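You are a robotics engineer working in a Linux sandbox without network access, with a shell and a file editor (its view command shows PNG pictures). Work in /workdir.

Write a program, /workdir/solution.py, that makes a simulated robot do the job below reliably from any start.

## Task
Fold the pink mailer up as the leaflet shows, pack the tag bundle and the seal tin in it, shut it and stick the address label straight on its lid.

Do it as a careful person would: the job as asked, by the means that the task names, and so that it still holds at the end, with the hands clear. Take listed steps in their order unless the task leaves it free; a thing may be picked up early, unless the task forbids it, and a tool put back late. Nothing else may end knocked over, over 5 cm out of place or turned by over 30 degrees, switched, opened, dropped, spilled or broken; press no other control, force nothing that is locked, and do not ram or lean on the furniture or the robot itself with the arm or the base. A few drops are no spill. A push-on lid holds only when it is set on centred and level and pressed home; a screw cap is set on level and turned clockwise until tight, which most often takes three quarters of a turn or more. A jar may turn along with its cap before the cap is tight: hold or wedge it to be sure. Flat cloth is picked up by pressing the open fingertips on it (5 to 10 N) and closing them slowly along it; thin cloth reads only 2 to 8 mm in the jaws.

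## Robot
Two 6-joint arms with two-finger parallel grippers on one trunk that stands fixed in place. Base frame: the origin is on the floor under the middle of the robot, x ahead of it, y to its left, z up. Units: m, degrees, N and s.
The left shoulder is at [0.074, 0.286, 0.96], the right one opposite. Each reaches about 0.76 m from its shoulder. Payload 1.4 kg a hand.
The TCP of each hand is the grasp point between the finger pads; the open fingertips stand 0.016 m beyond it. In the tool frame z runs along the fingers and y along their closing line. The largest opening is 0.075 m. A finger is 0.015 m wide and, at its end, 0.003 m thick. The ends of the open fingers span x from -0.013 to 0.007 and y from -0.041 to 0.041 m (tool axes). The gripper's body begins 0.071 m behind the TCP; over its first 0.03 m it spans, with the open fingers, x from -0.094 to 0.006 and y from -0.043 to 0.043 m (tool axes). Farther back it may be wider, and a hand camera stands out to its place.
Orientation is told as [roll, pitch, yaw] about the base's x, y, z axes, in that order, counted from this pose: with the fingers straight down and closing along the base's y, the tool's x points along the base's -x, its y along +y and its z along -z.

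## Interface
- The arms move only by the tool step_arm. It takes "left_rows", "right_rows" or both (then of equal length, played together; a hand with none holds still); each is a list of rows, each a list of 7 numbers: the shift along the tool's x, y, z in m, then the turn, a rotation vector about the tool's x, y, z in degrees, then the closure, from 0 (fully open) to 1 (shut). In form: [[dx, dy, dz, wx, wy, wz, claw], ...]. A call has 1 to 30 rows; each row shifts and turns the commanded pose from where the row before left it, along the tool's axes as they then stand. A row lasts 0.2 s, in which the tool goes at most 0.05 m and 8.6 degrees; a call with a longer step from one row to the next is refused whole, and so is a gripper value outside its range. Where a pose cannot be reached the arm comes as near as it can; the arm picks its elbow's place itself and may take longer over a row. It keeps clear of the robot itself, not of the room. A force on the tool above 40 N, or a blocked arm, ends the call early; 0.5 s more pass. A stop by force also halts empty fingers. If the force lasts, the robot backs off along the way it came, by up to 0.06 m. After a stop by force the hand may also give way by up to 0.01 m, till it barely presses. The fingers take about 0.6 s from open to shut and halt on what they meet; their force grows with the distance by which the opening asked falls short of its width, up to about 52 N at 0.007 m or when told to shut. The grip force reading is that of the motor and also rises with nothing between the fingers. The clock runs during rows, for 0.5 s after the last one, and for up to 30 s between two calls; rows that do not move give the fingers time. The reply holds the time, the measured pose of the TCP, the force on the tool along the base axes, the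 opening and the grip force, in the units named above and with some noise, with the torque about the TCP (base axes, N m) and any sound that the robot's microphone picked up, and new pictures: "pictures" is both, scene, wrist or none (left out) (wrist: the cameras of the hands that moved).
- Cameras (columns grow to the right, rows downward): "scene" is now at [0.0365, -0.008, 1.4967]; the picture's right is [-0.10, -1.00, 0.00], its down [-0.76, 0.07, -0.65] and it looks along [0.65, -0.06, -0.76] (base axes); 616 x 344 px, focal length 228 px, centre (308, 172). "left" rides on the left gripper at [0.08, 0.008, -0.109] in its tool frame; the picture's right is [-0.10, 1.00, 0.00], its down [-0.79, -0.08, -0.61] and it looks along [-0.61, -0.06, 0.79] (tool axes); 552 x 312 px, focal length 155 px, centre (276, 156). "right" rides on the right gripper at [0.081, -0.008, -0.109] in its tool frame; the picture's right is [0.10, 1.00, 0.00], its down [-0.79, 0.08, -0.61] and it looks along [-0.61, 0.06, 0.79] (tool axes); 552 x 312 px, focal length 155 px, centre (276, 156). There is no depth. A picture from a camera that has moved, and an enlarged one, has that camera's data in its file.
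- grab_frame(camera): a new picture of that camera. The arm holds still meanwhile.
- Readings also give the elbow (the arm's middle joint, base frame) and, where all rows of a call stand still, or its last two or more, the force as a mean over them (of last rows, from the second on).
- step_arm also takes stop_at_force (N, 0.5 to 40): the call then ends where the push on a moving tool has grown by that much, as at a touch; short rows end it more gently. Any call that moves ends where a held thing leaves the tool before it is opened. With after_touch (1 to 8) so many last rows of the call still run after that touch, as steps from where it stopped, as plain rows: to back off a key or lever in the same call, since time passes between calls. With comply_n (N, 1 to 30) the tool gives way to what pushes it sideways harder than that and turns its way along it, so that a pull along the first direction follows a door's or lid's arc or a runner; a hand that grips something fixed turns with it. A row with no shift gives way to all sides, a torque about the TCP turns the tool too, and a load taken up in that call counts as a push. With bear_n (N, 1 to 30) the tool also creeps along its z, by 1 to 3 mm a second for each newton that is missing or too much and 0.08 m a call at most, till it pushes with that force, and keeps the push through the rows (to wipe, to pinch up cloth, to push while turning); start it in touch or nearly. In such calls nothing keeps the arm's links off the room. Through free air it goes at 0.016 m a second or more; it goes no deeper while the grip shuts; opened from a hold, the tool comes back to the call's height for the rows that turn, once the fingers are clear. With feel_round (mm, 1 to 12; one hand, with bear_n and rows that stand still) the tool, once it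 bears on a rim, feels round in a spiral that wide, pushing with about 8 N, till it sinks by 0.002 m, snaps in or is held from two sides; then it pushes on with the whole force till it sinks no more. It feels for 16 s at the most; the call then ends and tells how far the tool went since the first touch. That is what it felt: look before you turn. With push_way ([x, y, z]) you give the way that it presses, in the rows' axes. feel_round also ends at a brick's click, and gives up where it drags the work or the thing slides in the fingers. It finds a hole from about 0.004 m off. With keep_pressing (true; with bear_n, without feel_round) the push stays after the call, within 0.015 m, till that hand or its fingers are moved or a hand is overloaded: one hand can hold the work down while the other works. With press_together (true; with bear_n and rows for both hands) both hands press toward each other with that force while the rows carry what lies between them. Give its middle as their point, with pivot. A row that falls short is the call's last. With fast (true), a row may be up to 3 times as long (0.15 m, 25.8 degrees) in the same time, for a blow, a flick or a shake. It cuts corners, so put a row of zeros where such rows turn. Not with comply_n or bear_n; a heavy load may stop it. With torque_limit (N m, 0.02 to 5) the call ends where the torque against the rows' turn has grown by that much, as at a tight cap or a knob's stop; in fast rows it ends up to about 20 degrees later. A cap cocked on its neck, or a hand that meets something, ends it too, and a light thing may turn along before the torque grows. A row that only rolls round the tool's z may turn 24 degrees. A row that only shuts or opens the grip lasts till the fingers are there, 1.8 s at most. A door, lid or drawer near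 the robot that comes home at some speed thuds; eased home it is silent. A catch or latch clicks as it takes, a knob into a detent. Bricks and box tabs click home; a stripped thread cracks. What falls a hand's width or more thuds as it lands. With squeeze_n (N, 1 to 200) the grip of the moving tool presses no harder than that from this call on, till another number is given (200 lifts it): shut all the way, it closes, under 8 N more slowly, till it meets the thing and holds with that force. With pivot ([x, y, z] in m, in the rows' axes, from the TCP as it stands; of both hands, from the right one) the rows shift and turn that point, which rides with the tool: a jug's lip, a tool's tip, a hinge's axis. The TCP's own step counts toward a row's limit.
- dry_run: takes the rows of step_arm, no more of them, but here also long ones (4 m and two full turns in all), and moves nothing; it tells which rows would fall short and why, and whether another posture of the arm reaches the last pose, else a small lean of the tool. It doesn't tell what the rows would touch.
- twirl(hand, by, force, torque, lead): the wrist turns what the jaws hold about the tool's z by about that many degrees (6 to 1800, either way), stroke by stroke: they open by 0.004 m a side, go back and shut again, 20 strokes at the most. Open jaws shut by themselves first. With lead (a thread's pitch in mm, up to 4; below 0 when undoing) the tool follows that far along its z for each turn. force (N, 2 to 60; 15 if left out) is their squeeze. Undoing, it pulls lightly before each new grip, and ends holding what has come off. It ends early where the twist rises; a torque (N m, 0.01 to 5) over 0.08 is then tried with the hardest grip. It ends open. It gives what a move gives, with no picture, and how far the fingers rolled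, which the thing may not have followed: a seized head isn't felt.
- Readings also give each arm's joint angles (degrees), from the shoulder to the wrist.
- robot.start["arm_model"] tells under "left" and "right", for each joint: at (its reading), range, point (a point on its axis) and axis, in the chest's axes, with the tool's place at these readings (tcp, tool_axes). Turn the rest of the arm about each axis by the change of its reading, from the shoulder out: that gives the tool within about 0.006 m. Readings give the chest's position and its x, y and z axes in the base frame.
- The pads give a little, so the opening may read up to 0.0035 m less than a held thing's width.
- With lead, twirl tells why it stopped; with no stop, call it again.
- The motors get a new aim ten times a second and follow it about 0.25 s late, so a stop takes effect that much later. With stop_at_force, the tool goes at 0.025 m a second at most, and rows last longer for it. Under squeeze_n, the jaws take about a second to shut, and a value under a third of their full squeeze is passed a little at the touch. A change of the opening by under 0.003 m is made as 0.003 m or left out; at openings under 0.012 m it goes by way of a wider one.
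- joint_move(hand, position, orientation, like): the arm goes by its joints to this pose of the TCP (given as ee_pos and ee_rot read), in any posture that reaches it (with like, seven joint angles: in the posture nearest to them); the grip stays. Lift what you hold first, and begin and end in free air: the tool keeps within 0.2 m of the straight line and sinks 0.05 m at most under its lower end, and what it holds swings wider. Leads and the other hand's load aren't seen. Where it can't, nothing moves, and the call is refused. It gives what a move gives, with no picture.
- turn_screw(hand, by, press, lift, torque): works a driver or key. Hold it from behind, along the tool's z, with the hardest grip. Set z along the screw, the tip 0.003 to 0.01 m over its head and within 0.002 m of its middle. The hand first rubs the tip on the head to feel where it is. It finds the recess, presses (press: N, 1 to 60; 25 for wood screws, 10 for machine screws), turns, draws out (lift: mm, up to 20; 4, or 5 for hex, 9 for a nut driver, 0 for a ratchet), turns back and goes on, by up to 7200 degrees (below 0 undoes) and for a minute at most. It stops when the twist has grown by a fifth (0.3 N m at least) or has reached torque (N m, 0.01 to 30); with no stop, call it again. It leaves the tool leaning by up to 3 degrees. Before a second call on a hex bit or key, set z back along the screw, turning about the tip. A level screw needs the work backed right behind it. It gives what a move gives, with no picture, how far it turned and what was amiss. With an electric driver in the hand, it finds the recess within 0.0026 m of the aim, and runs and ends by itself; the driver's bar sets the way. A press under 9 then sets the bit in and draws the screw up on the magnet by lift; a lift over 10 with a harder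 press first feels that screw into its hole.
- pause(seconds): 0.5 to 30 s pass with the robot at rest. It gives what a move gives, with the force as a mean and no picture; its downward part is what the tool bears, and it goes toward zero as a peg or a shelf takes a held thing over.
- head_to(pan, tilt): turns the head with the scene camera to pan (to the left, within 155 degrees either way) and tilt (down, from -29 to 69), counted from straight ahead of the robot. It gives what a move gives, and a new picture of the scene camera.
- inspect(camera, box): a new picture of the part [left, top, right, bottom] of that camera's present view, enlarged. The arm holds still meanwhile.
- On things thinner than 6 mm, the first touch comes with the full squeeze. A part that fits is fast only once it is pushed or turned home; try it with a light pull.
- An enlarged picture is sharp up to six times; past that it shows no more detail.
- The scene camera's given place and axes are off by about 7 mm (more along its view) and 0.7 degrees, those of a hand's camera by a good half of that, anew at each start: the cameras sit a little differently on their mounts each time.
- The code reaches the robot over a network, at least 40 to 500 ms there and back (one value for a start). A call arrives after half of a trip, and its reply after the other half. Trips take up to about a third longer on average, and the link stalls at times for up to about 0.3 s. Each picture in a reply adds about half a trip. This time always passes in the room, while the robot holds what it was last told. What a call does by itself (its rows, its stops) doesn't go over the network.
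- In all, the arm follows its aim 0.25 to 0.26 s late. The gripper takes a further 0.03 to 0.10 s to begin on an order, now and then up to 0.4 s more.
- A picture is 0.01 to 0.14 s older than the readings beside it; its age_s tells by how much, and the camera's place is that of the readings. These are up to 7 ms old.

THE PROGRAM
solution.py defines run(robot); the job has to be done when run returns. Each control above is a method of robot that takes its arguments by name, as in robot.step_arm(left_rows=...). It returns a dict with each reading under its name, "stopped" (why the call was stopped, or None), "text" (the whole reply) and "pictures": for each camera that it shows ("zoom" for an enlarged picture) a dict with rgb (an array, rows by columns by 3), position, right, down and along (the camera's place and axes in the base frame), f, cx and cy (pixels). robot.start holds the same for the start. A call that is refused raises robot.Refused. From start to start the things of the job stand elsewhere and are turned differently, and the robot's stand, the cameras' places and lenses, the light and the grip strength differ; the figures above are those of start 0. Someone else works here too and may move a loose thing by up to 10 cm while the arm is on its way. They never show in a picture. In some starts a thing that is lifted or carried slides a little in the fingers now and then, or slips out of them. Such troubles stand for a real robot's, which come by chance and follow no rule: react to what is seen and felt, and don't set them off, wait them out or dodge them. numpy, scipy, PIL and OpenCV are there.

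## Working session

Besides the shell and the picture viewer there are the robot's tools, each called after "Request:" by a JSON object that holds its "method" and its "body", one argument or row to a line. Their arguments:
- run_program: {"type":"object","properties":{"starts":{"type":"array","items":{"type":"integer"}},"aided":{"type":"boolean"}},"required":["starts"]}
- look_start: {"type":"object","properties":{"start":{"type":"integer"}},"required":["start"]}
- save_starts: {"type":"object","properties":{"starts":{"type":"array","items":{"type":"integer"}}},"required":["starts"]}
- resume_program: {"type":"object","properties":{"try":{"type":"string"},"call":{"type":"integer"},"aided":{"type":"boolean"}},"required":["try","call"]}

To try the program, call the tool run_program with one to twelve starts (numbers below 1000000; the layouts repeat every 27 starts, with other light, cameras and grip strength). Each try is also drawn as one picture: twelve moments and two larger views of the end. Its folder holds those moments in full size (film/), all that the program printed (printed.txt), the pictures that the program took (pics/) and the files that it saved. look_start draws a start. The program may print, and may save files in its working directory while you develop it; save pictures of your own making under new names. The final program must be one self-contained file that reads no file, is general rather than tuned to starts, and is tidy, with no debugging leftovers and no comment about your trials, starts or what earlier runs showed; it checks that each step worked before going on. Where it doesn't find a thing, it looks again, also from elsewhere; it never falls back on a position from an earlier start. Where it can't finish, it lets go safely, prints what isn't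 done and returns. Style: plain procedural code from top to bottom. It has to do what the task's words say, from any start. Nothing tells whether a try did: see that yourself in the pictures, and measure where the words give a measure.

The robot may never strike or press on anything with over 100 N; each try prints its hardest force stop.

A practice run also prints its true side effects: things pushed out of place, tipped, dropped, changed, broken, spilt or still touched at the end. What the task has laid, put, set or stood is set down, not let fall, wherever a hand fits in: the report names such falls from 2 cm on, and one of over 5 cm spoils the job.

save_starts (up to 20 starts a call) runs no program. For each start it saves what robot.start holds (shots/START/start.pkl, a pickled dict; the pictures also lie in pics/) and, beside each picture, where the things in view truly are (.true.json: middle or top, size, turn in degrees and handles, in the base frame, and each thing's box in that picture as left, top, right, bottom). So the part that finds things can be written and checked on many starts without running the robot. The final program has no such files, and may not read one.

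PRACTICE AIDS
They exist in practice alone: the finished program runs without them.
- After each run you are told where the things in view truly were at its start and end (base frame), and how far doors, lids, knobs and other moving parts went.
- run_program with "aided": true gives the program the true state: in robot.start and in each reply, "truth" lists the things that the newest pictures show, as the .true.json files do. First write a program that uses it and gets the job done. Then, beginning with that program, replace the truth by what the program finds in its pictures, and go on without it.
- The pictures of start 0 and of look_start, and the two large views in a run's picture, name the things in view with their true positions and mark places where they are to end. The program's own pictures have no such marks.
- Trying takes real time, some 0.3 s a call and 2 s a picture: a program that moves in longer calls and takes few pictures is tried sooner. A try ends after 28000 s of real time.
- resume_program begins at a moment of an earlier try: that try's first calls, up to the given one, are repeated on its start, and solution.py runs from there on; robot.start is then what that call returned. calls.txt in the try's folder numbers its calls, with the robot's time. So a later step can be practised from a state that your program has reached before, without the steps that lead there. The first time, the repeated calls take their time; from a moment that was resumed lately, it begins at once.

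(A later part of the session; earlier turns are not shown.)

```bash
cd /workdir; cat src/i_fold.py
```

```text
#= Getting ready
def survey():
    """Find the feeder, the desk's edge and the free room."""
    cam=S['head']=snapshot(); rough=locate('label',cam,(0.55,-0.2,FEEDER_TOP),0.3)
    S['label']=locate('label',snapshot(rough['p'],0.13),rough['p'],0.02); S['edge']=front_edge(cam); map_desk(cam)
    log_survey(cam)
    if S['label']['score']<0.9: raise RuntimeError('cannot see the label')
def measure():
    """Learn the flaws of the arms and cameras from views of the flat blank."""
    for _ in range(3):
        rest_head(S['box']); before=S['box']; views=[]
        for hand in HANDS:
            for stance in sorted(viewpoints(hand,spot(before,'base',0,40),10),key=lambda stance:joints(hand,*stance[:2])[5]): travel(hand,stance,0.05); views.append(hand_view(hand))
            park(hand)
        look()
        if np.linalg.norm(S['box']['p']-before['p'])>0.004: continue
        flaws,S['box'],count=flaws_from(views,before); log_flaws(views,before,flaws,count)
        if count>=6 and rest_head(S['box']): break
    else: raise RuntimeError('could not measure the arms against the mailer')
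    for hand in HANDS: S[hand]['flaws']=flaws[hand]
    survey(); look()
def get_ready():
    """Clear the view, find the mailer, and measure on it where both arms see it well."""
    S['box']=dict(lying_at(0.45,0.1,-90),**dict.fromkeys(CREASES,0)); S['head flaw']=(np.zeros(6),Z); park()
    S['reply']=S['robot'].head_to(pan=0,tilt=58); S['head']=snapshot(); S['box']=find_mailer(S['box'],S['head']); survey(); measure()
    if np.linalg.norm(spot(S['box'],'base',0,40)-shoulder('right'))>0.7:
        goal=edge_station(); insist('slide the blank nearer',lambda:off_goal(goal)[0]<4,nudge,goal,tries=10); measure()
#= Sliding the mailer on the desk
def planar(points): return points[...,0]+1j*points[...,1]
def footprint():
    """The rim of the flat or the folded mailer, its outward directions, and points all over it."""
    if S['locked']: return planar(BORDER[OWNER==0]),planar(OUTWARD[OWNER==0]),planar(POINTS['base'])
    return planar(BORDER),planar(OUTWARD),planar(np.concatenate(list(POINTS.values())))
def shoves():
    """Pushes on the mailer's rim, each with the pole that it turns the mailer about, and how far."""
    point,outward,solid=footprint(); centre=solid.mean(); radius=np.abs(solid-centre).mean()
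    free=np.abs((point+0.016*outward)[:,None]-solid).min(1)>0.0148
    if S['locked']: free&=np.abs(point[:,None]-planar(PANELS['base']['outline'])).min(1)>0.014
    choices=np.broadcast_arrays(point[free][1::3,None,None],outward[free][1::3,None,None],np.radians([-16,0,16])[:,None],np.array([0.007,0.014,0.026,0.045,0.07,0.1]))
    point,outward,slant,length=(a.ravel() for a in choices); force=-outward*np.exp(1j*slant)
    spin=(np.conj(point-centre)*force).imag/radius**2+1e-6; pole=centre+1j*force/spin
    return point,outward,pole,np.sign(spin)*length/np.abs(point-pole)
def misplacement(place,facing,goal,rim):
    """How far the mailer is from a goal (place, facing, slack), 1 being near, and how tight it lies."""
    rim=place[...,None]+facing[...,None]*rim; tight=np.maximum(0,0.025-space(rim)).max(-1); off=(place-goal[0])/goal[1]; slack=goal[2]
    if S['locked']: tight=tight+np.maximum(0,S['edge'][1]+0.005-(rim/planar(S['edge'][0])).real).max(-1)
    return np.sqrt((off.real/slack[0])**2+(off.imag/slack[1])**2+(np.angle(facing/goal[1])/slack[2])**2)+tight*200,tight
def edge_station():
    """Where the blank's front wall juts over the desk's edge and its sides lie free."""
    inward=planar(S['edge'][0]); places=inward*(S['edge'][1]+0.06+1j*np.arange(0.11,0.26,0.01))
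    tight=np.maximum(0,0.035-space(places[:,None]-1j*inward*planar(BORDER))).max(1)
    return places[np.argmin(tight*5+np.abs(places.imag-0.13))],-1j*inward,(0.025,0.008,0.07)
def off_goal(goal): return misplacement(planar(S['box']['p']),planar(S['box']['R'][:,0]),goal,footprint()[0])
def plan_stroke(hand,points,things):
    """The shut fingertips' way through these points."""
    axes=leanings((0,22,42),6); lowest=(CORNERS@axes[:,2].T).min(0)[:,None]*Z
    costs=np.max([trouble(hand,point-lowest,axes,1,things) for point in (points[0],points[0]+0.04*Z,points[-1])],0)/2+1-axes[:,2,2]**2; k=costs.argmin()
    return costs[k],(hand,points-lowest[k],axes[k])
def stroke(hand,tips,R,most=4):
    down=0*Z if S['locked'] else -Z; end=tips[-1]-(0.014 if S['locked'] else 0.006)*unit(tips[-1]-tips[-2]); way=[(b,R,1,1.5*unit(b-a)+2*down) for a,b in zip(tips,tips[1:])]
    travel(hand,(tips[0]+0.04*Z,R,1)); go(hand,(tips[0]+0.006*Z,R,1)); settle(hand)
    go(hand,[(tips[0],R,1,down*k/2) for k in range(5)],step=0.003); follow(hand,way[:1]+way+way[-1:]*4,most,not S['locked'])
    log_lag(hand,'nudge')
    go(hand,[(end,R,1,down),(end+0.04*Z,R,1)])
def under_board(box): return 0 if S['locked'] else on_board(card(box)[:,:3],-0.004).sum()
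def swing_clear():
    """Pin the blank under a finger, and turn it about that to draw it out from under the board."""
    box=S['box']; pivot=spot(box,'base',95,0,0.75)
    def swung(angle): return dict(box,p=pivot+turn(Z,angle)@(box['p']-pivot),R=turn(Z,angle)@box['R'])
    angle=3+min(range(0,22,3),key=lambda angle:under_board(swung(angle))); states=[swung(part) for part in np.linspace(0,angle,6)]
    points=np.array([spot(box,'base',-185,66,-0.75)]+[spot(state,'base',-185,55,-0.75) for state in states])
    pushing=affordable(plan_stroke('left',points,thinned(S['room'])),'swing the blank clear')
    hold('right',affordable(plan_press('right',[pivot],np.r_[sweep('left',[(tip,pushing[2],1) for tip in pushing[1]]),S['room']]),'pin the blank'),15)
    stroke(*pushing,8); back_off('right'); S['maybe']=[box]; S['box']=states[-1]
def nudge(goal):
    """Push the mailer once by its rim, looking two pushes ahead."""
    if under_board(S['box'])>6: return swing_clear()
    box=S['box']; place,facing=planar(box['p']),planar(box['R'][:,0]); now,tight=off_goal(goal); height,wide=(0.044,0.008) if S['locked'] else (0,0)
    point,outward,pole,angle=shoves(); rim=np.unique(point)[::2]; spin=np.exp(1j*angle); shift=pole*(1-spin); room=thinned(S['room']); options=[]
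    places,facings=place+facing*shift,facing*spin; after,tighter=misplacement(places,facings,goal,rim)
    first=np.argsort(after+1000*np.maximum(0,tighter-max(tight,0.01)))[:200]; onward=places[first,None]+facings[first,None]*shift,facings[first,None]*spin
    second=np.argsort(misplacement(*onward,goal,rim[:1])[0],1)[:,:40]; later=misplacement(*(np.take_along_axis(a,second,1) for a in onward),goal,rim)[0].min(1)
    for i,cost in sorted(zip(first,np.minimum(after[first],0.75*later+0.25*after[first]+0.3)),key=lambda pair:pair[1]):
        if cost>cheapest(options)[0]: break
        line=place+facing*np.r_[point[i]+(0.014+2*wide)*outward[i],pole[i]+(point[i]+(0.004+wide/2)*outward[i]-pole[i])*np.exp(1j*angle[i]*np.linspace(0,1,5))]
        points=np.c_[line.real,line.imag,np.full(6,DESK+height)]
        if space(line).min()<0.012 or inside_edge(points).min()<0.012: continue
        more,pushing=cheapest([plan_stroke(hand,points,room) for hand in HANDS])
        if more<4: options.append((cost+more,(i,pushing)))
    i,pushing=affordable(cheapest(options),'push the mailer',np.inf if options else 0)
    log('nudge',pushing[0],'now %.1f'%now,np.round(point[i]*1000),'to',np.round(places[i]*1000),np.degrees(np.angle(facings[i])).round())
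    stroke(*pushing); box.update(lying_at(places[i].real,places[i].imag,np.degrees(np.angle(facings[i]))))
#= Raising the back and the front wall
def over_edge(flat,tilt): return tipped(flat,-tilt,-inside_edge(flat['p']))
def see_tilted(flat):
    """Where the blank that is tilted over the desk's edge would lie if it were level, and its tilt."""
    cam=snapshot(*middle_of(flat,S['head'])); rough=max(range(0,36,2),key=lambda tilt:likeness(over_edge(flat,tilt),cam))
    def make(x): return over_edge(slid(flat,*x[:3]),x[3]),cam
    fits=[fit(make,[0,0,0,rough+more],[0.01,0.01,4,8],(16,12,8,5,3))[0] for more in (-4,0,4)]; x=max(fits,key=lambda x:likeness(*make(x)))
    log('tilted',x*[1e3,1e3,1,1]); log_picture(cam,'seesaw',make(x)[0])
    return slid(flat,*x[:3]),x[3]
def seesaw(flat,stance):
    """Press the jutting front wall down, on an arc round the desk's edge, until the lid has risen."""
    lever=-inside_edge(stance[0]); angle=16; hover('right',stance,0.006); go('right',stance,step=0.003)
    for _ in range(4):
        inward,down=direction(angle)*[-lever,lever]+[lever,0]
        go('right',(stance[0]+(inward+0.15*down)*S['edge'][0]-down*Z,stance[1],1,-1.5*Z),step=0.003,hold=2); flat,tilt=see_tilted(flat)
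        log_lag('right','seesaw')
        if tilt>=17: return flat,tilt
        angle+=min(8,21-tilt)
    raise RuntimeError('the blank did not tilt over the edge')
def wing_grip(slant): return 'left wing',np.array([-0.098,0.182,0]),turn(Z,slant)@turn(Y,-90)@turn(Z,90)@DOWN
def wing_states(flat,tilt,goal,bend,top):
    """The blank held by its wing: drawn from the edge to its goal, and with its back wall raised."""
    flat=dict(flat,**{'left wing':bend}); goal=dict(flat,p=goal['p'],R=goal['R']); path=[on_the_way(flat,goal,share) for share in (0,0.3,0.6,1)]
    drawn=[tipped(state,-angle,-min(0.113,inside_edge(state['p']))) for state,angle in zip(path,np.linspace(tilt,13,4))]
    return drawn,[dict(goal,back=angle) for angle in np.linspace(20,top,4)]
def on_the_way(a,b,share): return dict(b,**dict(zip('pR',between((a['p'],a['R']),(b['p'],b['R']),share))))
def plan_wing(flat,tilt):
    room=thinned(S['room']); options=[]
    for goal in [station(0.39,0.13,yaw) for yaw in (-80,-90,-68)]:
        tight=400*crowding(goal)
        for slant,bend,top in [(slant,bend,top) for slant in (0,8,16,26) for bend in (20,26,33) for top in (75,65,55)]:
            grip=wing_grip(slant); drawn,arc=wing_states(flat,tilt,goal,bend,top); entry=entry_of(over_edge(flat,tilt),grip,**{'left wing':bend})
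            cost=worst('left',entry+[gripping(state,grip) for state in drawn+arc],room)+tight+bend/15+(75-top)/5
            options.append((cost,(grip,entry,drawn,arc)))
    return cheapest(options)
def lift_lid():
    """Tilt the blank over the desk's edge, pinch a wing, draw it back and lift the lid by that."""
    goal=edge_station(); insist("slide the blank to the desk's edge",lambda:off_goal(goal)[0]<1.3,nudge,goal,tries=14)
    flat=S['box']; entry=affordable(plan_wing(flat,20),'pinch the wing')[1]
    things=np.r_[sweep('left',entry),raised(card(over_edge(flat,21))),S['room']]; inside=1000*inside_edge(flat['p'])
    points=[spot(flat,'base',x,max(-103,-inside-lever),0.75) for lever in (36,30,24) for x in (20,50,-30)]
    pressing=affordable(plan_press('right',points,things,(0,18,32,40,48,55)),'tilt the blank',40)
    flat,tilt=seesaw(flat,pressing); grip,entry,drawn,arc=affordable(plan_wing(flat,tilt),'pinch the wing'); S['box']=over_edge(flat,tilt)
    take('left',grip,entry); log_peek(); go('right',(pressing[0]+0.008*Z,pressing[1],1),step=0.004); back_off('right'); park('right')
    carry('left',drawn+arc[:1]); look(others=[flat],tilt=3); seen=level(S['box'])
    arc=[dict(state,p=seen['p'],R=seen['R']) for state in arc]; grip=S['left']['grip']=grip_at(arc[0],'left wing',S['left']['goal'])
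    things=np.concatenate([sweep('left',[gripping(state,grip) for state in arc]),S['room']]+[raised(card(state)) for state in arc])
    hold('right',affordable(plan_hold('right',[(50,-15),(70,-25),(110,-15)],things),'hold the blank'),height=0.015)
    carry('left',arc[1:],hold=20); log_peek(); carry('left',[dict(arc[0],back=springs_back_to(arc[-1]['back'])+4)]); release('left'); back_off('right')
def bend_back(spots,top):
    """Hold the blank down and push its back wall over to this angle, by the lid."""
    box=S['box']; box.update({'left wing':0,'back':box['back']+min(0,box['lid'])*0.7,'lid':max(0,box['lid'])}); low=dict(box,back=max(18,box['back']-6))
    top+=np.clip(springs_back_to(top)+3-box['back'],0,7)*(box['back']>72); places=[(20,-30),(60,-25),(60,0),(110,-15),(130,0),(150,0),(170,0)]
    holding,plan=plan_pair('left',low,'back',spots,top,lambda things:plan_hold('right',places,np.r_[things,raised(card(box))]))
    hold('right',holding,14); enter('left',plan); bend('left',plan,1.5 if top<135 else 3); box['back']=springs_back_to(top); back_off('right')
def toward_hinge(box):
    """Far out on the lid while the push is level; near its crease, to spare that, once it is downward."""
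    return np.interp(box['back'],[108,142],[208,120])
def crowding(box):
    """By how much the mailer, or the left hand that is to raise its lid, is too near to other things."""
    balls=card(box); low=balls[balls[:,2]<BOARD_TOP+0.005]; apart=cdist(np.r_[balls[:,:3],[spot(box,'base',-190,170,90)]],S['room'][:,:3])-S['room'][:,3]
    return max(0,0.03-space(planar(low)).min(),0.02-apart.min(),(0.11-apart[-1].min())/2*(box['back']<66))
def station(x,y,yaw,**angles):
    """The mailer at a place near (x, y) that leaves it on the desk and clear of other things."""
    states=[dict(S['box'],**lying_at(max(x+dx,S['edge'][1]+0.07),y+dy,yaw),**angles) for dx in (0,-0.015,-0.03,-0.045) for dy in np.arange(-0.05,0.12,0.01)]
    return min(states,key=lambda state:5*crowding(state)+np.hypot(*(state['p'][:2]-[x,y])))
def home(): return station(0.39,0.13,-80)
def lies_near(goal,reach,swing): return np.linalg.norm(S['box']['p']-goal['p'])<reach and abs(wrapped(heading(S['box']['R'])-heading(goal['R'])))<swing
def shift_to(goal):
    """Take the open mailer by its front wall as far toward the goal as one grip allows."""
    rest=S['box']['front']; box=dict(S['box'],front=max(rest,80)); goal=dict(box,p=goal['p'],R=goal['R']); options=[]
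    for share in (1,0.6,0.35):
        states=[on_the_way(box,goal,part) for part in np.linspace(0,share,5)]
        for hand in HANDS:
            cost,grip=plan_grip(hand,[-25,25],states,S['room'],(-15,0,15,35)); options.append((cost+(1-share)*8,(hand,grip,states)))
    hand,grip,states=affordable(cheapest(options),'move the mailer',40); grip_wall(hand,grip)
    carry(hand,[dict(state,p=state['p']+0.004*Z) for state in states]+states[-1:]); release(hand); S['box']['front']=rest
def bring_to(goal,reach=0.04,swing=11):
    if S['box']['front']>30: insist('move the mailer into place',lambda:lies_near(goal,reach,swing),shift_to,goal)
def at_home(action,*arguments):
    bring_to(station(0.395,0.14,-86)); action(*arguments)
def tip_onto_lid():
    flat=S['box']; top=flat['back']-8; states=[flat]+[tipped(flat,tilt,back=top) for tilt in np.linspace(0,top,5)[1:]]
    plan=affordable(plan_push('left','back',[('lid',x,y) for y in (190,160) for x in (-40,0)],states,[0,0.03,0.03,0.03,0.25],4,-1),'tip the mailer')
    enter('left',plan); S['maybe']=[flat]; S['box']=states[-1]
    go('left',plan['way'][:-1],step=0.015); go('left',plan['way'][-1:],step=0.004); go('left',plan['leave'],step=0.015); park()
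    look('back',others=[tipped(flat,top+more,back=top+more) for more in (-8,8)],tilt=5)
def raise_front():
    """Tip the mailer onto its lid, pinch the front wall, and keep that upright while setting it down."""
    if tilt_of(S['box'])<20: tip_onto_lid()
    now=S['box']; flat=level(now); options=[]
    if tilt_of(now)<20: S['box']=flat; raise RuntimeError('the mailer did not stay tipped')
    S['box']=flat; goal=home(); S['box']=now
    _,y,z=(spot(now,'front',0,-113.3)-flat['p'])@flat['R']*1000; tilt=np.arcsin(np.clip((z-57)/112,0,1))
    def over(box,grip,y,z,claw): return spot(box,'base',grip[0],y,z),box['R']@turn(Y,grip[1])@turn(Z,grip[2])@DOWN,claw
    path=[on_the_way(flat,goal,share) for share in (0.2,0.6,0.9,1)]
    for grip in [(x,lean,roll) for x in (45,-45) for lean in (0,15,30,45) for roll in (0,180)]:
        way=[over(flat,grip,y+13,z+25,0.3),over(flat,grip,y+13,z-28,0.3),over(flat,grip,y+13,z-28,1)]
        way+=[over(box,grip,56-112*np.cos(t),112*np.sin(t)+29,1) for box,t in zip(path,np.linspace(tilt,0,4))]+[over(goal,grip,-56,29,0.3),over(goal,grip,-62,85,0.3)]
        options.append((worst('right',way,around('right'))+grip[1]/60+(grip[0]<0)/2,(grip,way)))
    grip,way=affordable(cheapest(options),'pinch the front wall')
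    travel('right',way[0]); go('right',way[1]); settle('right'); S['right']['grip']=grip; go('right',way[2],hold=2); log('opening',opening('right')); log_peek()
    go('right',way[3:7],step=0.012,hold=20); log_peek(); go('right',way[7],hold=2); S['right']['grip']=None; go('right',way[8]); S['box']=dict(goal,front=48)
#= The ears
def fold_back_ear(name):
    box=S['box']; hand=name.split()[0]; s=-SIDE[hand]; other=OTHER[hand]; held=dict(box,back=min(box['back'],73)); near=raised(card(held,all_but('back',*branch('lid'))))
    prop,plan=plan_pair(hand,held,name,[(name,s*120,75)],148,lambda things:plan_prop(other,[-s*10,-s*30,-s*50],80,np.r_[things,near]))
    hold(other,narrowed(prop,0.45),6); go(other,[(*narrowed(prop,claw),-(12-13*claw)*Z) for claw in np.linspace(0.45,0,5)[1:]]); S['box']=held
    enter(hand,plan); bend(hand,plan); held[name]=86; park(hand)
    go(other,(*narrowed(prop,0.45),-5*Z)); back_off(other)
def fold_front_ear(name):
    box=S['box']; hand=name.split()[0]; s=-SIDE[hand]; other=OTHER[hand]; held=dict(box,front=80); near=raised(card(box,branch('back')))
    grip,plan=plan_pair(hand,held,name,[(name,s*120,-85)],142,lambda things:plan_grip(other,[s*20,-s*25,-s*40],[held,dict(box,front=90)],np.r_[things,near]))
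    grip_wall(other,grip); carry(other,[held],9); enter(hand,plan); bend(hand,plan); S['box'][name]=86; park(hand)
    release(other); S['box']['front']=max(box['front'],55)
def fold_flap(name):
    """Hold the tray, whose walls stand firm by now, and bend an ear or a wing over."""
    box=S['box']; hand=name.split()[0]; s=-SIDE[hand]; other=OTHER[hand]; top=151+5*(box[name]>80) if 'wing' in name else 146
    spots=[(name,s*x,y) for x,y in {'wing':[(114,158),(111,152)],'back':[(120,75),(114,80)],'front':[(120,-85),(114,-85)]}[name.split()[1]]]
    def holder(things):
        things=np.r_[things,raised(card(box,branch('lid')))]
        return cheapest([plan_grip(other,[-s*20,-s*35],[box],things,(0,15,25,35)),plan_side_grip(other,[box],things)])
    grip,plan=plan_pair(hand,box,name,spots,top,holder)
    grip_wall(other,grip); carry(other,[box],9); enter(hand,plan); bend(hand,plan); S['box'][name]=90; park(hand); release(other)
def set_ear(hand,end):
    name='%s %s ear'%(hand,end); action=fold_flap if S['locked'] else fold_back_ear if end=='back' else fold_front_ear
    set_flap(name,58,80,action,[name]+['front']*(action is fold_front_ear))
def plan_ear_grip(hand,upright,things):
    """A grip on a back ear by which the back wall can be kept upright."""
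    name=hand+' back ear'; box=S['box']; near=np.r_[raised(card(box,all_but(name))),S['room']]; things=thinned(things); options=[]
    for lean,roll in [(lean,roll) for lean in (25,32,39,46,53) for roll in (90,-90)]:
        grip=grip_at(upright,name,(spot(upright,name,-112*SIDE[hand],84),upright['R']@turn(X,lean)@turn(Z,roll)@DOWN))
        options.append((2*worst(hand,entry_of(box,grip,back=84),near,0.018)+worst(hand,[gripping(upright,grip)],things)+lean/60,grip))
    return cheapest(options)
def extra_lean():
    """How much farther the lid has to lean back because a wing beside an open side is bent inward."""
    return np.clip(1.5*max(S['box'][hand+' wing']*(hand+' wall' not in S['locked']) for hand in HANDS)-39,0,18)
def lean_lid_back():
    """Bend the lid away from the tray, so that its wings cannot catch the rising sides."""
    box=S['box']; upright=dict(box,back=90); states=[dict(upright,lid=angle) for angle in np.linspace(box['lid']+8,-54-extra_lean(),5)]; options=[]
    for hand,other in OTHER.items():
        if S['locked']: cost,grip=plan_grip(other,[-20,20],[box],np.r_[raised(card(states[0],branch('lid'))),S['room']])
        else: cost,grip=plan_ear_grip(other,upright,np.r_[raised(card(states[0],all_but(other+' back ear'))),S['room']])
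        spots=[('lid',-SIDE[hand]*x,y) for x in (-35,-10,25,55) for y in (205,180)]
        more,plan=plan_push(hand,'lid',spots,states,[0,0.1,0.16,0.16,0.16],1,-1,sweep(other,[gripping(upright,grip)])); options.append((cost+more+6*S[hand]['leans'],(hand,other,grip,plan)))
    hand,other,grip,plan=affordable(cheapest(options),'lean the lid back',50); S[hand]['leans']+=1
    take(other,grip,entry_of(box,grip,back=84)); carry(other,[upright],4); carry(other,[upright],8)
    # Heeling the hand presses the tray's far side down too, so that the tray cannot swivel.
    tip,R=S[other]['goal']; go(other,(tip,turn(box['R'][:,1],5*SIDE[other])@R,1,-10*Z))
    enter(hand,plan); bend(hand,plan,1.5); S['box'].update(back=86,lid=-22); park(hand); go(other,(tip,R,1,-5*Z)); release(other)
def set_lid(most,tries):
    for _ in range(tries):
        if S['box']['lid']+extra_lean()>most: attempt('lean the lid back',at_home,lean_lid_back,moved=['back','lid'])
#= The side walls
def direction(angle): return np.array([np.cos(np.radians(angle)),np.sin(np.radians(angle))])
def straddle(box,s,upper,lean,width,push,y=-11):
    """Jaws across side s, given by the upper or inner fingertip's (x, z) and their width in mm."""
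    middle=upper+direction(-lean)*width/2
    return spot(box,'base',s*middle[0],y,middle[1]),box['R']@turn(Y,s*lean)@turn(X,29)@turn(Z,90)@DOWN,closure(width/1000),box['R']@[s*push[0],0,push[1]]
def raising(box,s,k):
    """The k-th of seven stances that lift a side from underneath."""
    angle,out,width=((14,38,0),(26,38,0),(40,38,0),(52,36,0),(64,30,30),(77,24,45),(90,20,45))[k]; normal=direction(angle+90)
    return straddle(box,s,[85.8,0]+direction(angle)*(63+out)-normal*3,55,width,normal*1.9,np.interp(angle,[14,52],[-30,-11]))
def rolling(box,s):
    """One finger stays outside the wall while the other rolls the rim and the lining over the ears."""
    way=[]
    for angle,out,width in ((115,24,45),(140,22,45),(165,18,34),(190,16,31)):
        normal=direction(angle+90); way.append(straddle(box,s,[85.8,58.7]+direction(angle)*out-normal,55,width,np.minimum(normal*150/out,[-2,9])))
    return way
def locking(box,s):
    """Crease the rim, take the lining down inside, and pinch and rock it until its tabs click."""
    stations=[(53,53,20,(-1.5,-11)),(35,36,34,(0,-5)),(15,31,44,(0,-2)),(-4,28,48,(0,-1)),(-4,14,49,(0,0)),(-4,0,50,(0,0)),(3,7,50,(0,0)),(8,7,50,(0,0)),(8,0,50,(0,-2)),(0,0,50,(0,-2))]; way=[]
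    for lean,ajar,depth,push in stations:
        upper=[80.4,59]-depth*direction(90-ajar); way.append(straddle(box,s,upper,lean,max(5,(87-upper[0])/direction(lean)[0])+8*(lean>50),push))
    return way
def lifted(box):
    """The mailer held up for a finger to get under a side: only its front, while it is limp."""
    return dict(box,p=box['p']+0.04*Z) if S['locked'] else tipped(box,22,front=68)
def side_ways(hand,start,end):
    """The mailer's states and the hand's stances, from under the side to half way up."""
    s=-SIDE[hand]; states=[dict(on_the_way(start,end,share),front=88 if S['locked'] else 78) for share in (0,0.1,0.4,0.7,1)]
    way=[raising(state,s,k) for k,state in enumerate(states)]; tip,R=way[0][:2]
    return states,[(tip+start['R']@[s*x,0,z],R,1) for x,z in ((0.042,0.03),(0.042,-0.012),(0,-0.012),(0,0))],way
def side_station(hand):
    """Where to lift the mailer for a finger to get under a side, and where to close that side."""
    s=-SIDE[hand]; room=thinned(S['room']); options=[]
    for y,yaw in [(y,yaw) for y in (0.15,0.17,0.2,0.23) for yaw in (-90,-82,-98)]:
        end=dict(station(0.385,y,yaw,**{hand+' wall':50}),front=90,**{hand+' wall':S['box'][hand+' wall']}); cost=worst(hand,[drawn_back(raising(end,s,1),0.05)]+[raising(end,s,k) for k in (1,3,5,6)]+rolling(end,s)+locking(end,s),room)+abs(yaw+90)/20+abs(y-0.15)*20
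        for aside,up in [(aside,up) for aside in (0,0.04,0.08) for up in (0,0.04,0.08)[:3 if S['locked'] else 1]]:
            start=dict(end,p=end['p']+[0,-SIDE[hand]*aside,up]); _,entry,way=side_ways(hand,start,end)
            options.append((cost+worst(hand,entry+way,room)+10*(aside+up),(start,end)))
    return affordable(cheapest(options),'close the %s side'%hand)
def raise_side(hand,start,end):
    """Lift the gripped mailer, get a finger under its side and bend that up while setting it down."""
    s=-SIDE[hand]; other=OTHER[hand]; box=S['box']; states,entry,way=side_ways(hand,start,end)
    if S['locked']: carry(other,[dict(box,p=box['p']+0.02*Z),lifted(start)])
    else: carry(other,[dict(box,front=80),dict(start,front=80),tipped(start,12,front=68),lifted(start)])
    log_peek(); travel(hand,entry[0]); go(hand,entry[1:],step=0.012); carry(other,states[:1],0 if S['locked'] else 6)
    move({hand:way,other:[(*gripping(state,S[other]['grip']),-6*Z*(state['p'][2]<DESK+0.002)) for state in states]},step=0.012); carry(other,[end],9)
    follow(hand,[raising(end,s,5),raising(end,s,6)],3); go(hand,[raising(end,s,k)[:3] for k in (5,4,3,2)]); S['box'][hand+' wall']=50; back_off(hand)
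def push_upright(hand):
    box=S['box']; states=[dict(box,back=angle) for angle in np.linspace(box['back']-5,98,3)]
    plan=affordable(plan_push(hand,'back',[('lid',-SIDE[hand]*65,y) for y in (165,145,200)],states,[0,0.04,0.08],0,things=around(hand)),'push the back wall upright')
    enter(hand,plan); go(hand,plan['way'],step=0.012,hold=15); log_peek(); go(hand,plan['leave']); box['back']=85
def meeting(box,hand):
    """The way from outside a half raised side to where its lining lies over the ears."""
    s=-SIDE[hand]
    if box[hand+' rim']+box[hand+' lining']>40: way=[straddle(box,s,np.array([x,26])-70*direction(-55),55,70,(push,0)) for x,push in ((135,0),(105,-1),(88,-2))]+rolling(box,s)[2:]
    else: way=[raising(box,s,k) for k in range(int(np.clip(box[hand+' wall']/13-1.7,0,4)),7)]+rolling(box,s)
    return [drawn_back(way[0],0.05),way[0][:3]],way[1:]
def mark_closed(hand):
    S['box'].update(dict.fromkeys(side_parts(hand),90),front=88,back=88); S['locked']|={'front','back',*side_parts(hand)}
def lock_side(hand):
    """Roll the lining over the ears and rock it until its tabs click into the base."""
    box=S['box']; S['heard']=''; entry,way=meeting(box,hand); travel(hand,entry[0]); go(hand,entry[1]); settle(hand); follow(hand,way,3); log_peek()
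    way=locking(box,-SIDE[hand]); rock=[(way[6:8],0.025,2),(way[8],0.025,3),(way[9],0.025,2)]
    lay=[(way[0],0.008,12),(way[1:4],0.008,1),(way[4:6],0.002,3),*rock,*rock]; rise=[([stance[:3] for stance in way[4:0:-1]],0.008,0)]
    for part,step,rest in lay+2*(rise+lay):
        if 'click' in S['heard']: break
        go(hand,part,step=step,hold=rest)
        if rest==12: log_peek()
    log('heard',S['heard']); go(hand,(None,None,None),hold=2); log_peek(); box.update(dict.fromkeys(side_parts(hand),90),front=88,back=88)
    if 'click' in S['heard']: mark_closed(hand)
    go(hand,(None,None,closure(opening(hand)+0.02)),hold=3); go(hand,(S[hand]['goal'][0]+[0,0.01*SIDE[hand],0.064],None,None))
def stays_closed(hand):
    """Whether a side that no hand holds stands closed; if its tabs are out, it springs open."""
    parts=side_parts(hand); sprung=dict(S['box'],**dict(zip(parts,(50,42,60,80,80))),front=88 if S['locked'] else 52)
    look(*parts[:3],others=[sprung]); wall,rim,lining=(S['box'][n] for n in parts[:3])
    return wall>80 and wall+rim+lining>255
def close_side(hand):
    s=-SIDE[hand]; other=OTHER[hand]; wall,rim=side_parts(hand)[:2]; set_lid(3,1)
    for end in ('back','front') if S['box'][wall]<25 else (): set_ear(hand,end)
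    start,end=side_station(hand); states=[lifted(start)]+side_ways(hand,start,end)[0]+[end]
    things=np.r_[sweep(hand,[raising(end,s,4)]+rolling(end,s)+locking(end,s)),S['room']]
    grip_wall(other,affordable(plan_side_grip(other,states,things) if S['locked'] else plan_grip(other,[-s*20,-s*30,-s*40],states,things),'hold the mailer',40))
    if S['box'][wall]<25: raise_side(hand,start,end)
    else: carry(other,[dict(S['box'],front=85),dict(end,front=85),end]); carry(other,[end],9)
    park(hand); look(wall,rim,others=[dict(S['box'],**{wall:3,rim:angle}) for angle in (0,45)])
    if S['box'][wall]<25:
        # An ear that stands out keeps the wall down, so that the rim bends instead.
        S['box'].update({ear:min(S['box'][ear],74) for ear in side_parts(hand)[3:] if S['box'][rim]>15}); raise RuntimeError('the side did not rise')
    if not S['locked']: push_upright(hand)
    lock_side(hand); park(hand); release(other); park(other)
    if wall not in S['locked'] and stays_closed(hand): mark_closed(hand)
def fold_up():
    step('ready',get_ready)
    step('back',insist,'lift the lid',bent('back',17),lift_lid,moved=['back'])
    step('half',insist,'raise the back wall',lambda:bent('back',42-0.7*min(0,S['box']['lid']))(),bend_back,[('tuck',-55,235),('lid',-68,212)],108,moved=['back'])
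    step('front',insist,'raise the front wall',bent('front',30),raise_front,moved=['front','back'])
    step('over',insist,'stand the back wall up',bent('back',84),at_home,bend_back,[('lid',-66,toward_hinge)],152,moved=['back','lid'])
    for hand in ('right','left'): step('b'+hand,set_ear,hand,'back')
    step('lean',set_lid,-9,3)
    for hand in ('right','left'): step('f'+hand,set_ear,hand,'front')
    for hand in HANDS: step('s'+hand,insist,'close the %s side'%hand,lambda:hand+' wall' in S['locked'],close_side,hand,moved=side_parts(hand)[:3])
```

```bash
cd /workdir; cat src/k_shut.py src/l_label.py; cat dev/hooks.py | cut -c1-220
```

```text
#= Shutting the lid
def set_wing(hand): set_flap(hand+' wing',80,88,fold_flap,[hand+' wing','lid'])
def turn_round(): bring_to(station(0.39,0.13,176),0.02,8)
def across(box,lean):
    """Tool axes that close across the lid's creases, leaning toward the front by this angle."""
    return box['R']@turn(X,lean)@turn(Z,180)@DOWN
def on_edge(box,lid,tuck,depth,lean,side):
    """The flank of a finger against the tuck flap's free edge, depth mm from the fingertip."""
    R=across(box,lean)
    return spot(dict(box,lid=lid,tuck=tuck),'tuck',0,277.3)+R@[2,side*(3+0.3*depth),depth]/1000,R,1
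def on_tuck(box,lid,tuck,lean,force):
    """The fingertips pushing on the tuck flap's outer face."""
    state=dict(box,lid=lid,tuck=tuck); R=across(box,lean); normal=frames(state)['tuck'][0][:,2]
    return spot(state,'tuck',0,258)-normal*((normal@R@CORNERS.T).max()+CARD/2),R,1,force*normal
def lowering(box):
    """The left hand's way that takes the lid half way down, by the tuck flap's edge."""
    stations=((-30,12),(-15,12),(0,15),(10,25),(20,32),(40,40),(55,35))
    return [on_edge(box,lid,box['tuck'],depth,45,-1) for lid,depth in stations if lid>min(box['lid'],50)-24]
def blame_wings():
    S['wings in doubt']=True; S['maybe']=[dict(S['box'],lid=angle) for angle in (0,20)]; S['box'].update({hand+' wing':80 for hand in HANDS})
    raise RuntimeError('a wing kept the lid up')
def crease_lid():
    """Take the lid down, hold it there, and bend the tuck flap over the front wall."""
    for hand in HANDS if S.pop('wings in doubt',False) else (): set_wing(hand)
    turn_round(); box=S['box']; way=lowering(box); hover('left',way[0],0.02); go('left',way,step=0.008,hold=2); log_lag('left','lid')
    if lag('left')[2]<-0.012: blame_wings()
    S['box']=dict(box,lid=55); look('lid',others=[box]); box=S['box']; S['maybe']=[dict(box)]
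    if box['lid']<40: raise RuntimeError('the finger missed the lid')
    pressing=spot(box,'base',0,12,60),across(box,-25),1; hold('right',pressing,8,0.06); log_peek()
    if lag('right')[2]<-0.005: blame_wings()
    box.update(lid=92,tuck=0); go('left',[lifted_by(on_tuck(box,92,0,30,0),0.015)]); settle('left')
    go('left',[on_tuck(box,92,tuck,30,4) for tuck in (5,25,45,65,88)],step=0.008,hold=2); lean_in('left'); wait(5); log_peek()
    go('left',[on_tuck(box,92,tuck,30,0) for tuck in (65,45,25)]); back_off('left',0.09); back_off('right',0.08); box.update(lid=55,tuck=31)
def stop_behind():
    """Set the right hand down behind the back wall, so that the mailer cannot slide or tip."""
    box=S['box']; R=across(box,-17); near,far=(spot(box,'base',0,y,1) for y in (55,70))
    hover('right',(far,R,1)); go('right',[(far,R,1),(near,R,1)]+[(near,R,1,-force*Z) for force in (2,4,6,8)],step=0.005)
def curling(box):
    stations=((60,50,-20),(58,75,-10),(54,95,3),(52,108,12)); first=on_edge(box,box['lid'],box['tuck'],15,np.interp(box['tuck'],[31,75],[-25,-10]),1)
    return [first]+[(*on_edge(box,lid,tuck,15,lean,1),box['R']@[0,3,-0.6]) for lid,tuck,lean in stations if tuck>box['tuck']+10]
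def curl_tuck():
    """Push the tuck flap's edge toward the lid's hinge, until its crease is well set."""
    box=S['box']; way=curling(box); tip,R,_=way[0]; ahead=box['R'][:,1]
    travel('left',(tip-0.018*ahead+0.01*Z,R,1)); go('left',(tip-0.006*ahead,R,1)); settle('left'); stop_behind()
    go('left',way[1:],step=0.008,hold=2); log_lag('left','curl'); log_peek(); wait(5)
    go('left',[on_edge(box,55,tuck,15,15,1) for tuck in (80,55,45)]); back_off('left'); back_off('right',0.08); box.update(lid=55,tuck=62)
def tuck_point(lid,tuck,along): return 56*direction(0)+[0,58.5]+109.6*direction(lid+90)+along*direction(lid+tuck+90)+direction(lid+tuck)
def astride(box,lid,lower,push,before=32):
    """Open jaws with one fingertip on the lid, so far before its end, and the other at this (y, z) in mm."""
    upper=[56,58.5]+(109.6-before)*direction(lid+90)+direction(lid); span=upper-lower
    return spot(box,'base',0,*(upper+lower)/2),across(box,np.degrees(np.arctan2(span[1],span[0]))),closure(np.linalg.norm(span)/1000),box['R']@[0,*push]
def tucking(box):
    """The jaws close on the lid's end to keep the tuck flap bent, take it down and press it home."""
    stations=((box['lid']-3,box['tuck'],36,18,(0,0)),(48,95,40,24,(1.5,0)),(47,114,40,35,(2.5,0)),(54,114,40,36,(2.5,-0.5)),(62,113,37,36,(2,-1)),(70,107,28,32,(1.5,-1)))
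    way=[astride(box,lid,tuck_point(lid,tuck,along),push,before) for lid,tuck,along,before,push in stations]
    return way+[astride(box,lid,np.array([-70,z]),(0,-force)) for lid,z,force in ((74,63,1),(82,48,2),(90,38,4),(90,38,8))]
def tuck_in():
    box=S['box']; way=tucking(box); travel('left',drawn_back(way[0],0.04)); go('left',way[0]); settle('left'); stop_behind()
    for stance in way[1:]: go('left',stance,step=0.006,hold=1); log_lag('left','tuck'); log_peek()
    back_off('left',0.07); back_off('right',0.08); S['maybe']=[dict(box)]; box.update(lid=90,tuck=89)
def shut_lid():
    if S['box']['tuck']<50: curl_tuck(); park(); look('lid','tuck')
    tuck_in()
def shut_up():
    for hand in HANDS: step('w'+hand,set_wing,hand)
    step('lid',insist,'crease the lid',lambda:bent('tuck',18)() and S['box']['lid']>40,crease_lid,moved=['lid','tuck'])
    step('curl',insist,'tuck the lid in',bent('lid',83),shut_lid,moved=['lid','tuck'])
#= The label
# Pinches of the label's free end: the side they come from, their lean in the label's plane, their roll.
PINCHES=np.array([(side,lean,roll) for side in (-90,-65,-40,-20,0,20,40,65,90) for lean in range(-30,31,10) for roll in (1,-1) if abs(side)==90 or not lean])
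def pinch_poses(label,tilt):
    """Fingertips and tool axes of all pinches, with the fingers this far from straight down."""
    side,lean,roll=PINCHES.T; places=np.c_[np.interp(side,[-90,-40,40,90],[-19,-13,13,19]),np.interp(abs(side),[0,40,90],[-32,-33,-36])-abs(lean)/7,0*side]/1000
    axes=Rotation.from_euler('ZXY',np.c_[side,0*side+tilt,lean],degrees=True).as_matrix()@DOWN
    return placed(label,places),label['R']@axes*np.c_[roll,roll,abs(roll)][:,None]
def pinch_costs(hand,tips,axes,claw,things):
    ends=(tips,tips-0.04*axes[:,:,2],tips+0.08*Z)
    return np.max([trouble(hand,end,axes,claw,things,0.006)+shortfall(gap(hand,end,axes,claw,things,False),0.02) for end in ends],0)
def takings(hand):
    """For each pinch, what it costs to take the label off the feeder, and the stance."""
    things=np.r_[S['fixed'],S['feeder'],thick(placed(S['label'],block(range(-48,49,6),[-24],[-4])),0.001)]; options=[]
    for tilt in (75,65,55,45):
        tips,axes=pinch_poses(S['label'],tilt); costs=pinch_costs(hand,tips,axes,0.55,things)+((75-tilt)/15)**2+abs(PINCHES[:,1])/15+abs(PINCHES[:,0])/90
        options.append([(cost,(tip,R,0.55)) for cost,tip,R in zip(costs,tips,axes)])
    return [cheapest(column) for column in zip(*options)]
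def label_place(box,yaw=0): return dict(p=spot(box,'base',20,0,58),R=box['R']@turn(Z,yaw))
def layings(hand,box):
    """For each pinch, what it costs to lay the label on the lid, the stance, and the label's place."""
    finger=FINGER[:12]; things=thinned(S['room']); options=[]
    for yaw,tilt in [(yaw,tilt) for yaw in (0,180) for tilt in (72,64,56,48)]:
        place=label_place(box,yaw); tips,axes=pinch_poses(place,tilt); height=0.001-(np.r_[finger,finger*[1,-1,1]]@axes[:,2].T).min(0); tips=tips+height[:,None]*Z
        costs=pinch_costs(hand,tips,axes,1,things)+((72-tilt)/12)**2+(height/0.005)**2
        options.append([(cost,((tip,R,1),place)) for cost,tip,R in zip(costs,tips,axes)])
    return [cheapest(column) for column in zip(*options)]
def plan_label(box,taken):
    return cheapest([(a[0]+b[0],(hand,k,a[1])) for hand in HANDS for k,(a,b) in enumerate(zip(taken[hand],layings(hand,box)))])
def present_lid(taken):
    """Push the shut mailer round, if the hand that can take the label cannot lay it where it stands."""
    box=S['box']; now=plan_label(box,taken)[0]; options=[]
    for x,swing in [(x,swing) for x in (0.39,0.44) for swing in range(-60,61,20)] if now>6 else ():
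        state=station(x,0.11,heading(box['R'])+swing); options.append((plan_label(state,taken)[0]+abs(swing)/25+15*np.linalg.norm(state['p']-box['p']),state))
    cost,state=cheapest(options); log('label here %.1f there %.1f'%(now,cost),state and (state['p'],heading(state['R'])))
    if cost+2<now:
        goal=planar(state['p']),planar(state['R'][:,0]),(0.02,0.02,0.12)
        insist('turn the lid toward the label',lambda:off_goal(goal)[0]<1.2 or plan_label(S['box'],taken)[0]<cost,nudge,goal,tries=8)
def take_label(hand,stance):
    """Pinch the label's free end and peel it off the feeder."""
    before=S['label']['p']; travel(hand,lifted_by(drawn_back(stance,0.04),0.06)); settle(hand)
    cam=seen_by(hand); seen=locate('label',cam,before,0.06); log_sight('address label',cam,seen)
    # This view is too flat to tell the distance, but it tells how the hand lies across it.
    ray=unit(before-cam['p']); off=seen['p']-before; sideways=off-ray*(off@ray); log('label off',off*1000,sideways*1000)
    if seen['score']<0.7 or np.linalg.norm(off)>0.045 or np.linalg.norm(sideways)>0.022: raise RuntimeError('the label was not where it had been seen')
    stance=(stance[0]+0.8*sideways,*stance[1:]); go(hand,[drawn_back(stance,far) for far in (0.04,0.025)]); settle(hand,2)
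    go(hand,stance,step=0.005); log_lag(hand,'pinch'); go(hand,(None,None,1),hold=4); log('opening',opening(hand))
    log_picture(snapshot(before,0.09),'pinch')
    if opening(hand)>0.0015: raise RuntimeError('the jaws caught the feeder')
    S[hand]['load']=stance; go(hand,[lifted_by(stance,height,1) for height in (0.03,0.1)],step=0.006); travel(hand,parked(hand),0.08)
    left=locate('label',snapshot(before,0.13),before,0.02); log('left',left['score'],left['p']-before)
    if left['score']>1.25 and np.linalg.norm(left['p']-before)<0.015: S[hand]['load']=None; raise RuntimeError('the label stayed on the feeder')
def laying(stance,place):
    """The way down on which the label's drooping far end, once it touches, stays where it belongs."""
    tip,R,_=stance; far=(placed(place,0.04*Y)-tip)*[1,1,0]; length=np.linalg.norm(far); droop=length*min(0.8,abs(R[2,2])+0.1)
    return [(tip+height*Z+far*(1-np.sqrt(1-(min(height,droop)/length)**2)),R,1) for height in (0.09,droop+0.015,*np.linspace(droop,0,5))]
def lay_label(hand,pinch):
    """Lay the label on the lid; the other hand pins it down while the fingers draw off its glue."""
    other=OTHER[hand]; look(); stance,place=affordable(layings(hand,S['box'])[pinch],'lay the label',40); way=laying(stance,place); tip,R,_=stance
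    leaving=[(tip-back*R[:,2]+up*Z,R,0.88) for back,up in ((0.024,0.008),(0.035,0.06))]; points=placed(place,block([0],(10,20,0),[0]))
    pinning=affordable(plan_press(other,points,np.r_[sweep(hand,[stance,*leaving]),S['room']]),'pin the label down',40)
    travel(hand,way[0],0.08); go(hand,way[1]); settle(hand,2)
    log_label('held'); go(hand,way[2:],step=0.005,hold=1); log_lag(hand,'lay'); log_label('laid'); S[hand]['load']=None
    hold(other,pinning,6,0.015); go(hand,(tip+0.002*Z,R,0.88),hold=3)
    go(hand,leaving,step=0.005); park(hand); go(other,[pinning,lifted_by(pinning,0.04)])
def stick_label():
    if not overlook('label'): raise RuntimeError('the label was not on the feeder')
    park(); taken={hand:takings(hand) for hand in HANDS}; present_lid(taken)
    hand,pinch,stance=affordable(plan_label(S['box'],taken),'take the label',40); log('pinch',hand,PINCHES[pinch],stance[1][:,2]); take_label(hand,stance); lay_label(hand,pinch)
def label_on_lid():
    place=label_place(S['box']); cam=snapshot(place['p'],0.12); label=locate('stuck label',cam,place['p'],0.04); log_sight('address label',cam,label)
    return label if label['score']>0.6 else None
def press_label():
    """Press the label on all over, from its middle outward."""
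    label=label_on_lid(); points=sorted(placed(label,block((-20,0,20),(-33,-11,11,33),[0])),key=lambda point:np.linalg.norm(point-label['p']))
    hand,(tip,R,_)=affordable(cheapest([(cost,(hand,stance)) for hand in HANDS for cost,stance in [plan_press(hand,[label['p']],S['room'],(0,18))]]),'press the label on')
    stances=[(point+tip-label['p'],R,1) for point in points]; hover(hand,stances[0],0.015)
    dabs=((0.01,0),(0.01,0),(0.004,0),(0,0),(0,2),(0,4),(0,6),(0,6),(0,6),(0,3),(0,0),(0.01,0))
    go(hand,[(*lifted_by(stance,height),-force*Z) for stance in stances for height,force in dabs],step=0.012); back_off(hand); park()
def label_up():
    step('label',insist,'stick the label on',label_on_lid,stick_label); step('press',press_label); look('lid'); label=label_on_lid()
    if not label or S['box']['lid']<83: raise RuntimeError('the mailer did not stay shut and labelled')
    askew=abs(wrapped(heading(label['R'])-heading(S['box']['R']),180)); log('askew',askew); log_label('end')
    if askew>6: print('The label is %.0f degrees askew.'%askew)
import pickle,base64,time,os,traceback,sys
from PIL import Image
np.set_printoptions(precision=3,suppress=True,linewidth=190)
BLOBS=[]
DEV=dict(n=0,pic=0,skip=None,stop=None,truth=[],t=time.time())
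def log(*a):
    with open('log.txt','a') as f: print('[%d]'%DEV['n'],*a,file=f)
def log_if(c,*a):
    if c: log(*a)
def log_trace(e):
    if not isinstance(e,RuntimeError): log('TRACE',traceback.format_exc()[-900:])
class Counted:
    def __init__(s,robot): s._r=robot; s.start=robot.start; s.Refused=robot.Refused
    def __getattr__(s,name):
        def call(**kw):
            r=getattr(s._r,name)(**kw); DEV['n']+=1
            if isinstance(r,dict):
                if 'truth' in r and r.get('pictures'): DEV['truth']=r['truth']
                for l in r['text'].split('\n'):
                    if 'heard' in l: log('  SOUND',l)
                open('raw.txt','a').write('[%d] F %s %s %s\n'%(DEV['n'],[int(np.linalg.norm(r[h+'_ft_force'])) for h in HANDS if h+'_ft_force' in r],name,[l[:150] for l in r['text'].split('\n') if not re.match('(left|rig
                if r.get('stopped'): log('  stopped:',r['stopped'][:90])
            return r
        return call
SHORT={n:''.join(w[0] for w in n.split()).upper() if ' ' in n else n for n in CREASES}; SHORT.update({'left wing':'LG','right wing':'RG'})
TN={'front':'front wall','back':'back wall','lid':'lid','tuck':'tuck flap'}
for w in HANDS: TN.update({w+' front ear':w+' front ear',w+' back ear':w+' back ear',w+' wall':w+' outer wall',w+' rim':w+' wall top',w+' lining':w+' inner wall',w+' wing':w+' lid wing'})
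def true_parts():
    T={t['name'].replace('pink mailer ',''):t for t in DEV['truth']}; m=T.get('pink mailer')
    if m and 'back wall' not in T and m['tilt']<3:
        kids=[n for n in ('left back ear','right back ear') if n in T]
        if kids:
            b=dict(lying_at(*m['centre'][:2],m['yaw']),**dict.fromkeys(CREASES,0)); b.update({n:T[n]['now'] for n in kids})
            def off(a): return sum((spot(dict(b,back=a),n,(109.4 if 'right' in n else -109.4),85.3)[2]-T[n]['centre'][2])**2+((spot(dict(b,back=a),n,(109.4 if 'right' in n else -109.4),85.3)-T[n]['centre'])@b['R'][:,1])*
            T['back wall']=dict(now=min(range(0,180),key=off)+0.01)
    return T
def true_text(box=None):
    T=true_parts(); s=''
    if 'pink mailer' in T: m=T['pink mailer']; s+='T(%d %d %d %d t%d) '%(*[round(1000*v) for v in m['centre']],m['yaw'],m['tilt'])
    for n in CREASES:
        t=T[TN[n]]['now'] if TN[n] in T else None; e=box[n] if box else None
        if (n in S['locked'] and box) or max(abs(t or 0),abs(e or 0))<3: continue
        s+=' %s %s'%(SHORT[n],'?' if t is None else '%.0f'%t)+('' if e is None or (t is not None and abs(e-t)<3.5) else '/%.0f'%e)
    return s
def save(im,tag):
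    DEV['pic']+=1; Image.fromarray(np.ascontiguousarray(im)).save('v%03d_%03d_%s.jpg'%(DEV['n'],DEV['pic'],tag),quality=88)
def light(cam): return {k:cam[k] for k in ('p','R','f','centre','rgb','robot') if k in cam}
def log_picture(cam,tag,box=None):
    im=np.array(cam['rgb'])
    if box:
        for u in visible_borders(box,cam)[1][::2]: cv2.circle(im,tuple(np.round(u).astype(int)),1,(0,255,0),-1)
    save(im,tag)
    if tag!='look': log('   ',tag,true_text())
def log_look(cam,guesses,ranges,tilt,quality):
    b=S['box']; log('  look (%d %d %d t%d) %.2f'%(*(b['p'][:2]*1000).round(),round(heading(b['R'])),round(tilt_of(b)),quality['share']),true_text(b)); log_picture(cam,'look',b)
    pickle.dump(dict(cam=light(cam),guesses=guesses,ranges=ranges,tilt=tilt,locked=set(S['locked']),truth=DEV['truth'],box=b),open('look%03d.pkl'%DEV['n'],'wb'))
def log_peek(tag='peek'):
    if DEV.get('peek',1): log_picture(snapshot(S['box']['p']+0.05*Z,0.15),tag)
def log_lag(hand,tag): log('    %s %s lag'%(tag,hand),(lag(hand)@S['box']['R']*1000).round().astype(int),'push %.1f'%np.linalg.norm(S[hand]['push']))
def log_survey(cam):
    T=true_parts(); L=S['label']; t=T.get('address label'); log('survey label',L['p'][:2],round(heading(L['R'])),'%.2f'%L['score'],t and (t['centre'][:2],t['yaw']),'edge',S['edge'][0][1].round(3),S['edge'][1].round(3))
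    if S['left']['flaws'] is not USUAL_FLAWS:
        im=np.array(cam['rgb']); z=snapshot(placed(L,np.array([0,-0.08,-0.04])),0.16); pickle.dump(dict(cam=light(cam),zoom=light(z),truth=DEV['truth'],box=S['box'],label=L),open('survey.pkl','wb'))
        for u in project(cam,S['room'][:,:3]): cv2.circle(im,tuple(np.round(u).astype(int)),1,(255,0,0),-1)
        cv2.line(im,*[tuple(project(cam,S['edge'][0]*S['edge'][1]+np.cross(Z,S['edge'][0])*y+Z*DESK).astype(int)) for y in (-0.3,0.4)],(0,255,255)); save(im,'room')
def log_sight(name,cam,thing):
    t=true_parts().get(name); log('  sight',name,(thing['p']*1000).round(),round(heading(thing['R'])),'%.2f'%thing['score'],t and ((np.array(t['centre'])*1000).round(),t['yaw'],t['tilt']))
    im=np.array(cam['rgb'])
    for u in project(cam,goods_balls(name,thing)[:,:3]-0.012*Z) if name in GOODS else project(cam,placed(thing,block((-30,0,30),(-42.5,0,42.5),[0]))): cv2.circle(im,tuple(np.round(np.clip(u,-999,9999)).astype(int)),1,(25
    save(im,'sight'); pickle.dump(dict(cam=light(cam),name=name,thing=thing,truth=DEV['truth'],label=S['label'],box=S['box']),open('sight%03d.pkl'%DEV['n'],'wb'))
def log_label(tag):
    cam=snapshot(S['box']['p']+0.06*Z,0.11); save(cam['rgb'],tag); T=true_parts(); t,m=T.get('address label'),T.get('pink mailer')
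    if t and m: log('  LABEL',tag,((np.array(t['centre'])-m['centre'])@turn(Z,m['yaw'])*1000).round(),'yaw',wrapped(t['yaw']-m['yaw'],180),'tilt',t['tilt'],t.get('foot_top_z'))
def log_flaws(views,before,flaws,count):
    log('flaws',count,flaws['left'][10:13]*1000,flaws['right'][10:13]*1000); pickle.dump(dict(views=[dict(v,cam=light(v['cam'])) for v in views],box=before),open('views.pkl','wb'))
def step(tag,action,*a,**k):
    if DEV['skip']:
        if DEV['skip']!=tag: return
        DEV['skip']=None
    st={k:v for k,v in S.items() if k not in('robot','reply')}; st['reply']={k:v for k,v in S['reply'].items() if k not in ('pictures','truth')}
    pickle.dump((DEV['n'],tag,st),open('mark_%s.pkl'%tag,'wb')); log('#### %s  t=%.0f real=%.0f'%(tag,S['reply'].get('t',0),time.time()-DEV['t']))
    if DEV['stop']==tag: raise KeyboardInterrupt
    action(*a,**k)
def run(robot):
    robot=Counted(robot)
    if BLOBS:
        import zlib
        DEV['n'],DEV['skip'],st=min((pickle.loads(zlib.decompress(base64.b64decode(b))) for b in BLOBS),key=lambda b:abs(b[2]['reply'].get('t',0)-robot.start.get('t',0))+sum(np.abs(np.subtract(b[2]['reply'][h+'_joint ang
    else: begin(robot)
    try: globals().get('experiment',dev_job)(); log('FINISHED real=%.0f'%(time.time()-DEV['t']))
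    except KeyboardInterrupt: log('HALT')
    except Exception: log('FAILED',traceback.format_exc()[-(90 if 'could not' in traceback.format_exc()[-90:] else 700):])
    if DEV.get('away',1): robot.head_to(pan=150,tilt=-25)
def dev_job():
    for f in ('fold_up','pack_up','shut_up','label_up'):
        if f in globals(): globals()[f]()
_insist=insist
def insist(what,done,action,*a,**k):
    if DEV.get('once',1) and 'slide' not in what and 'turn' not in what and 'place' not in what: k['tries']=DEV.get('once',1)
    _insist(what,done,action,*a,**k)
```

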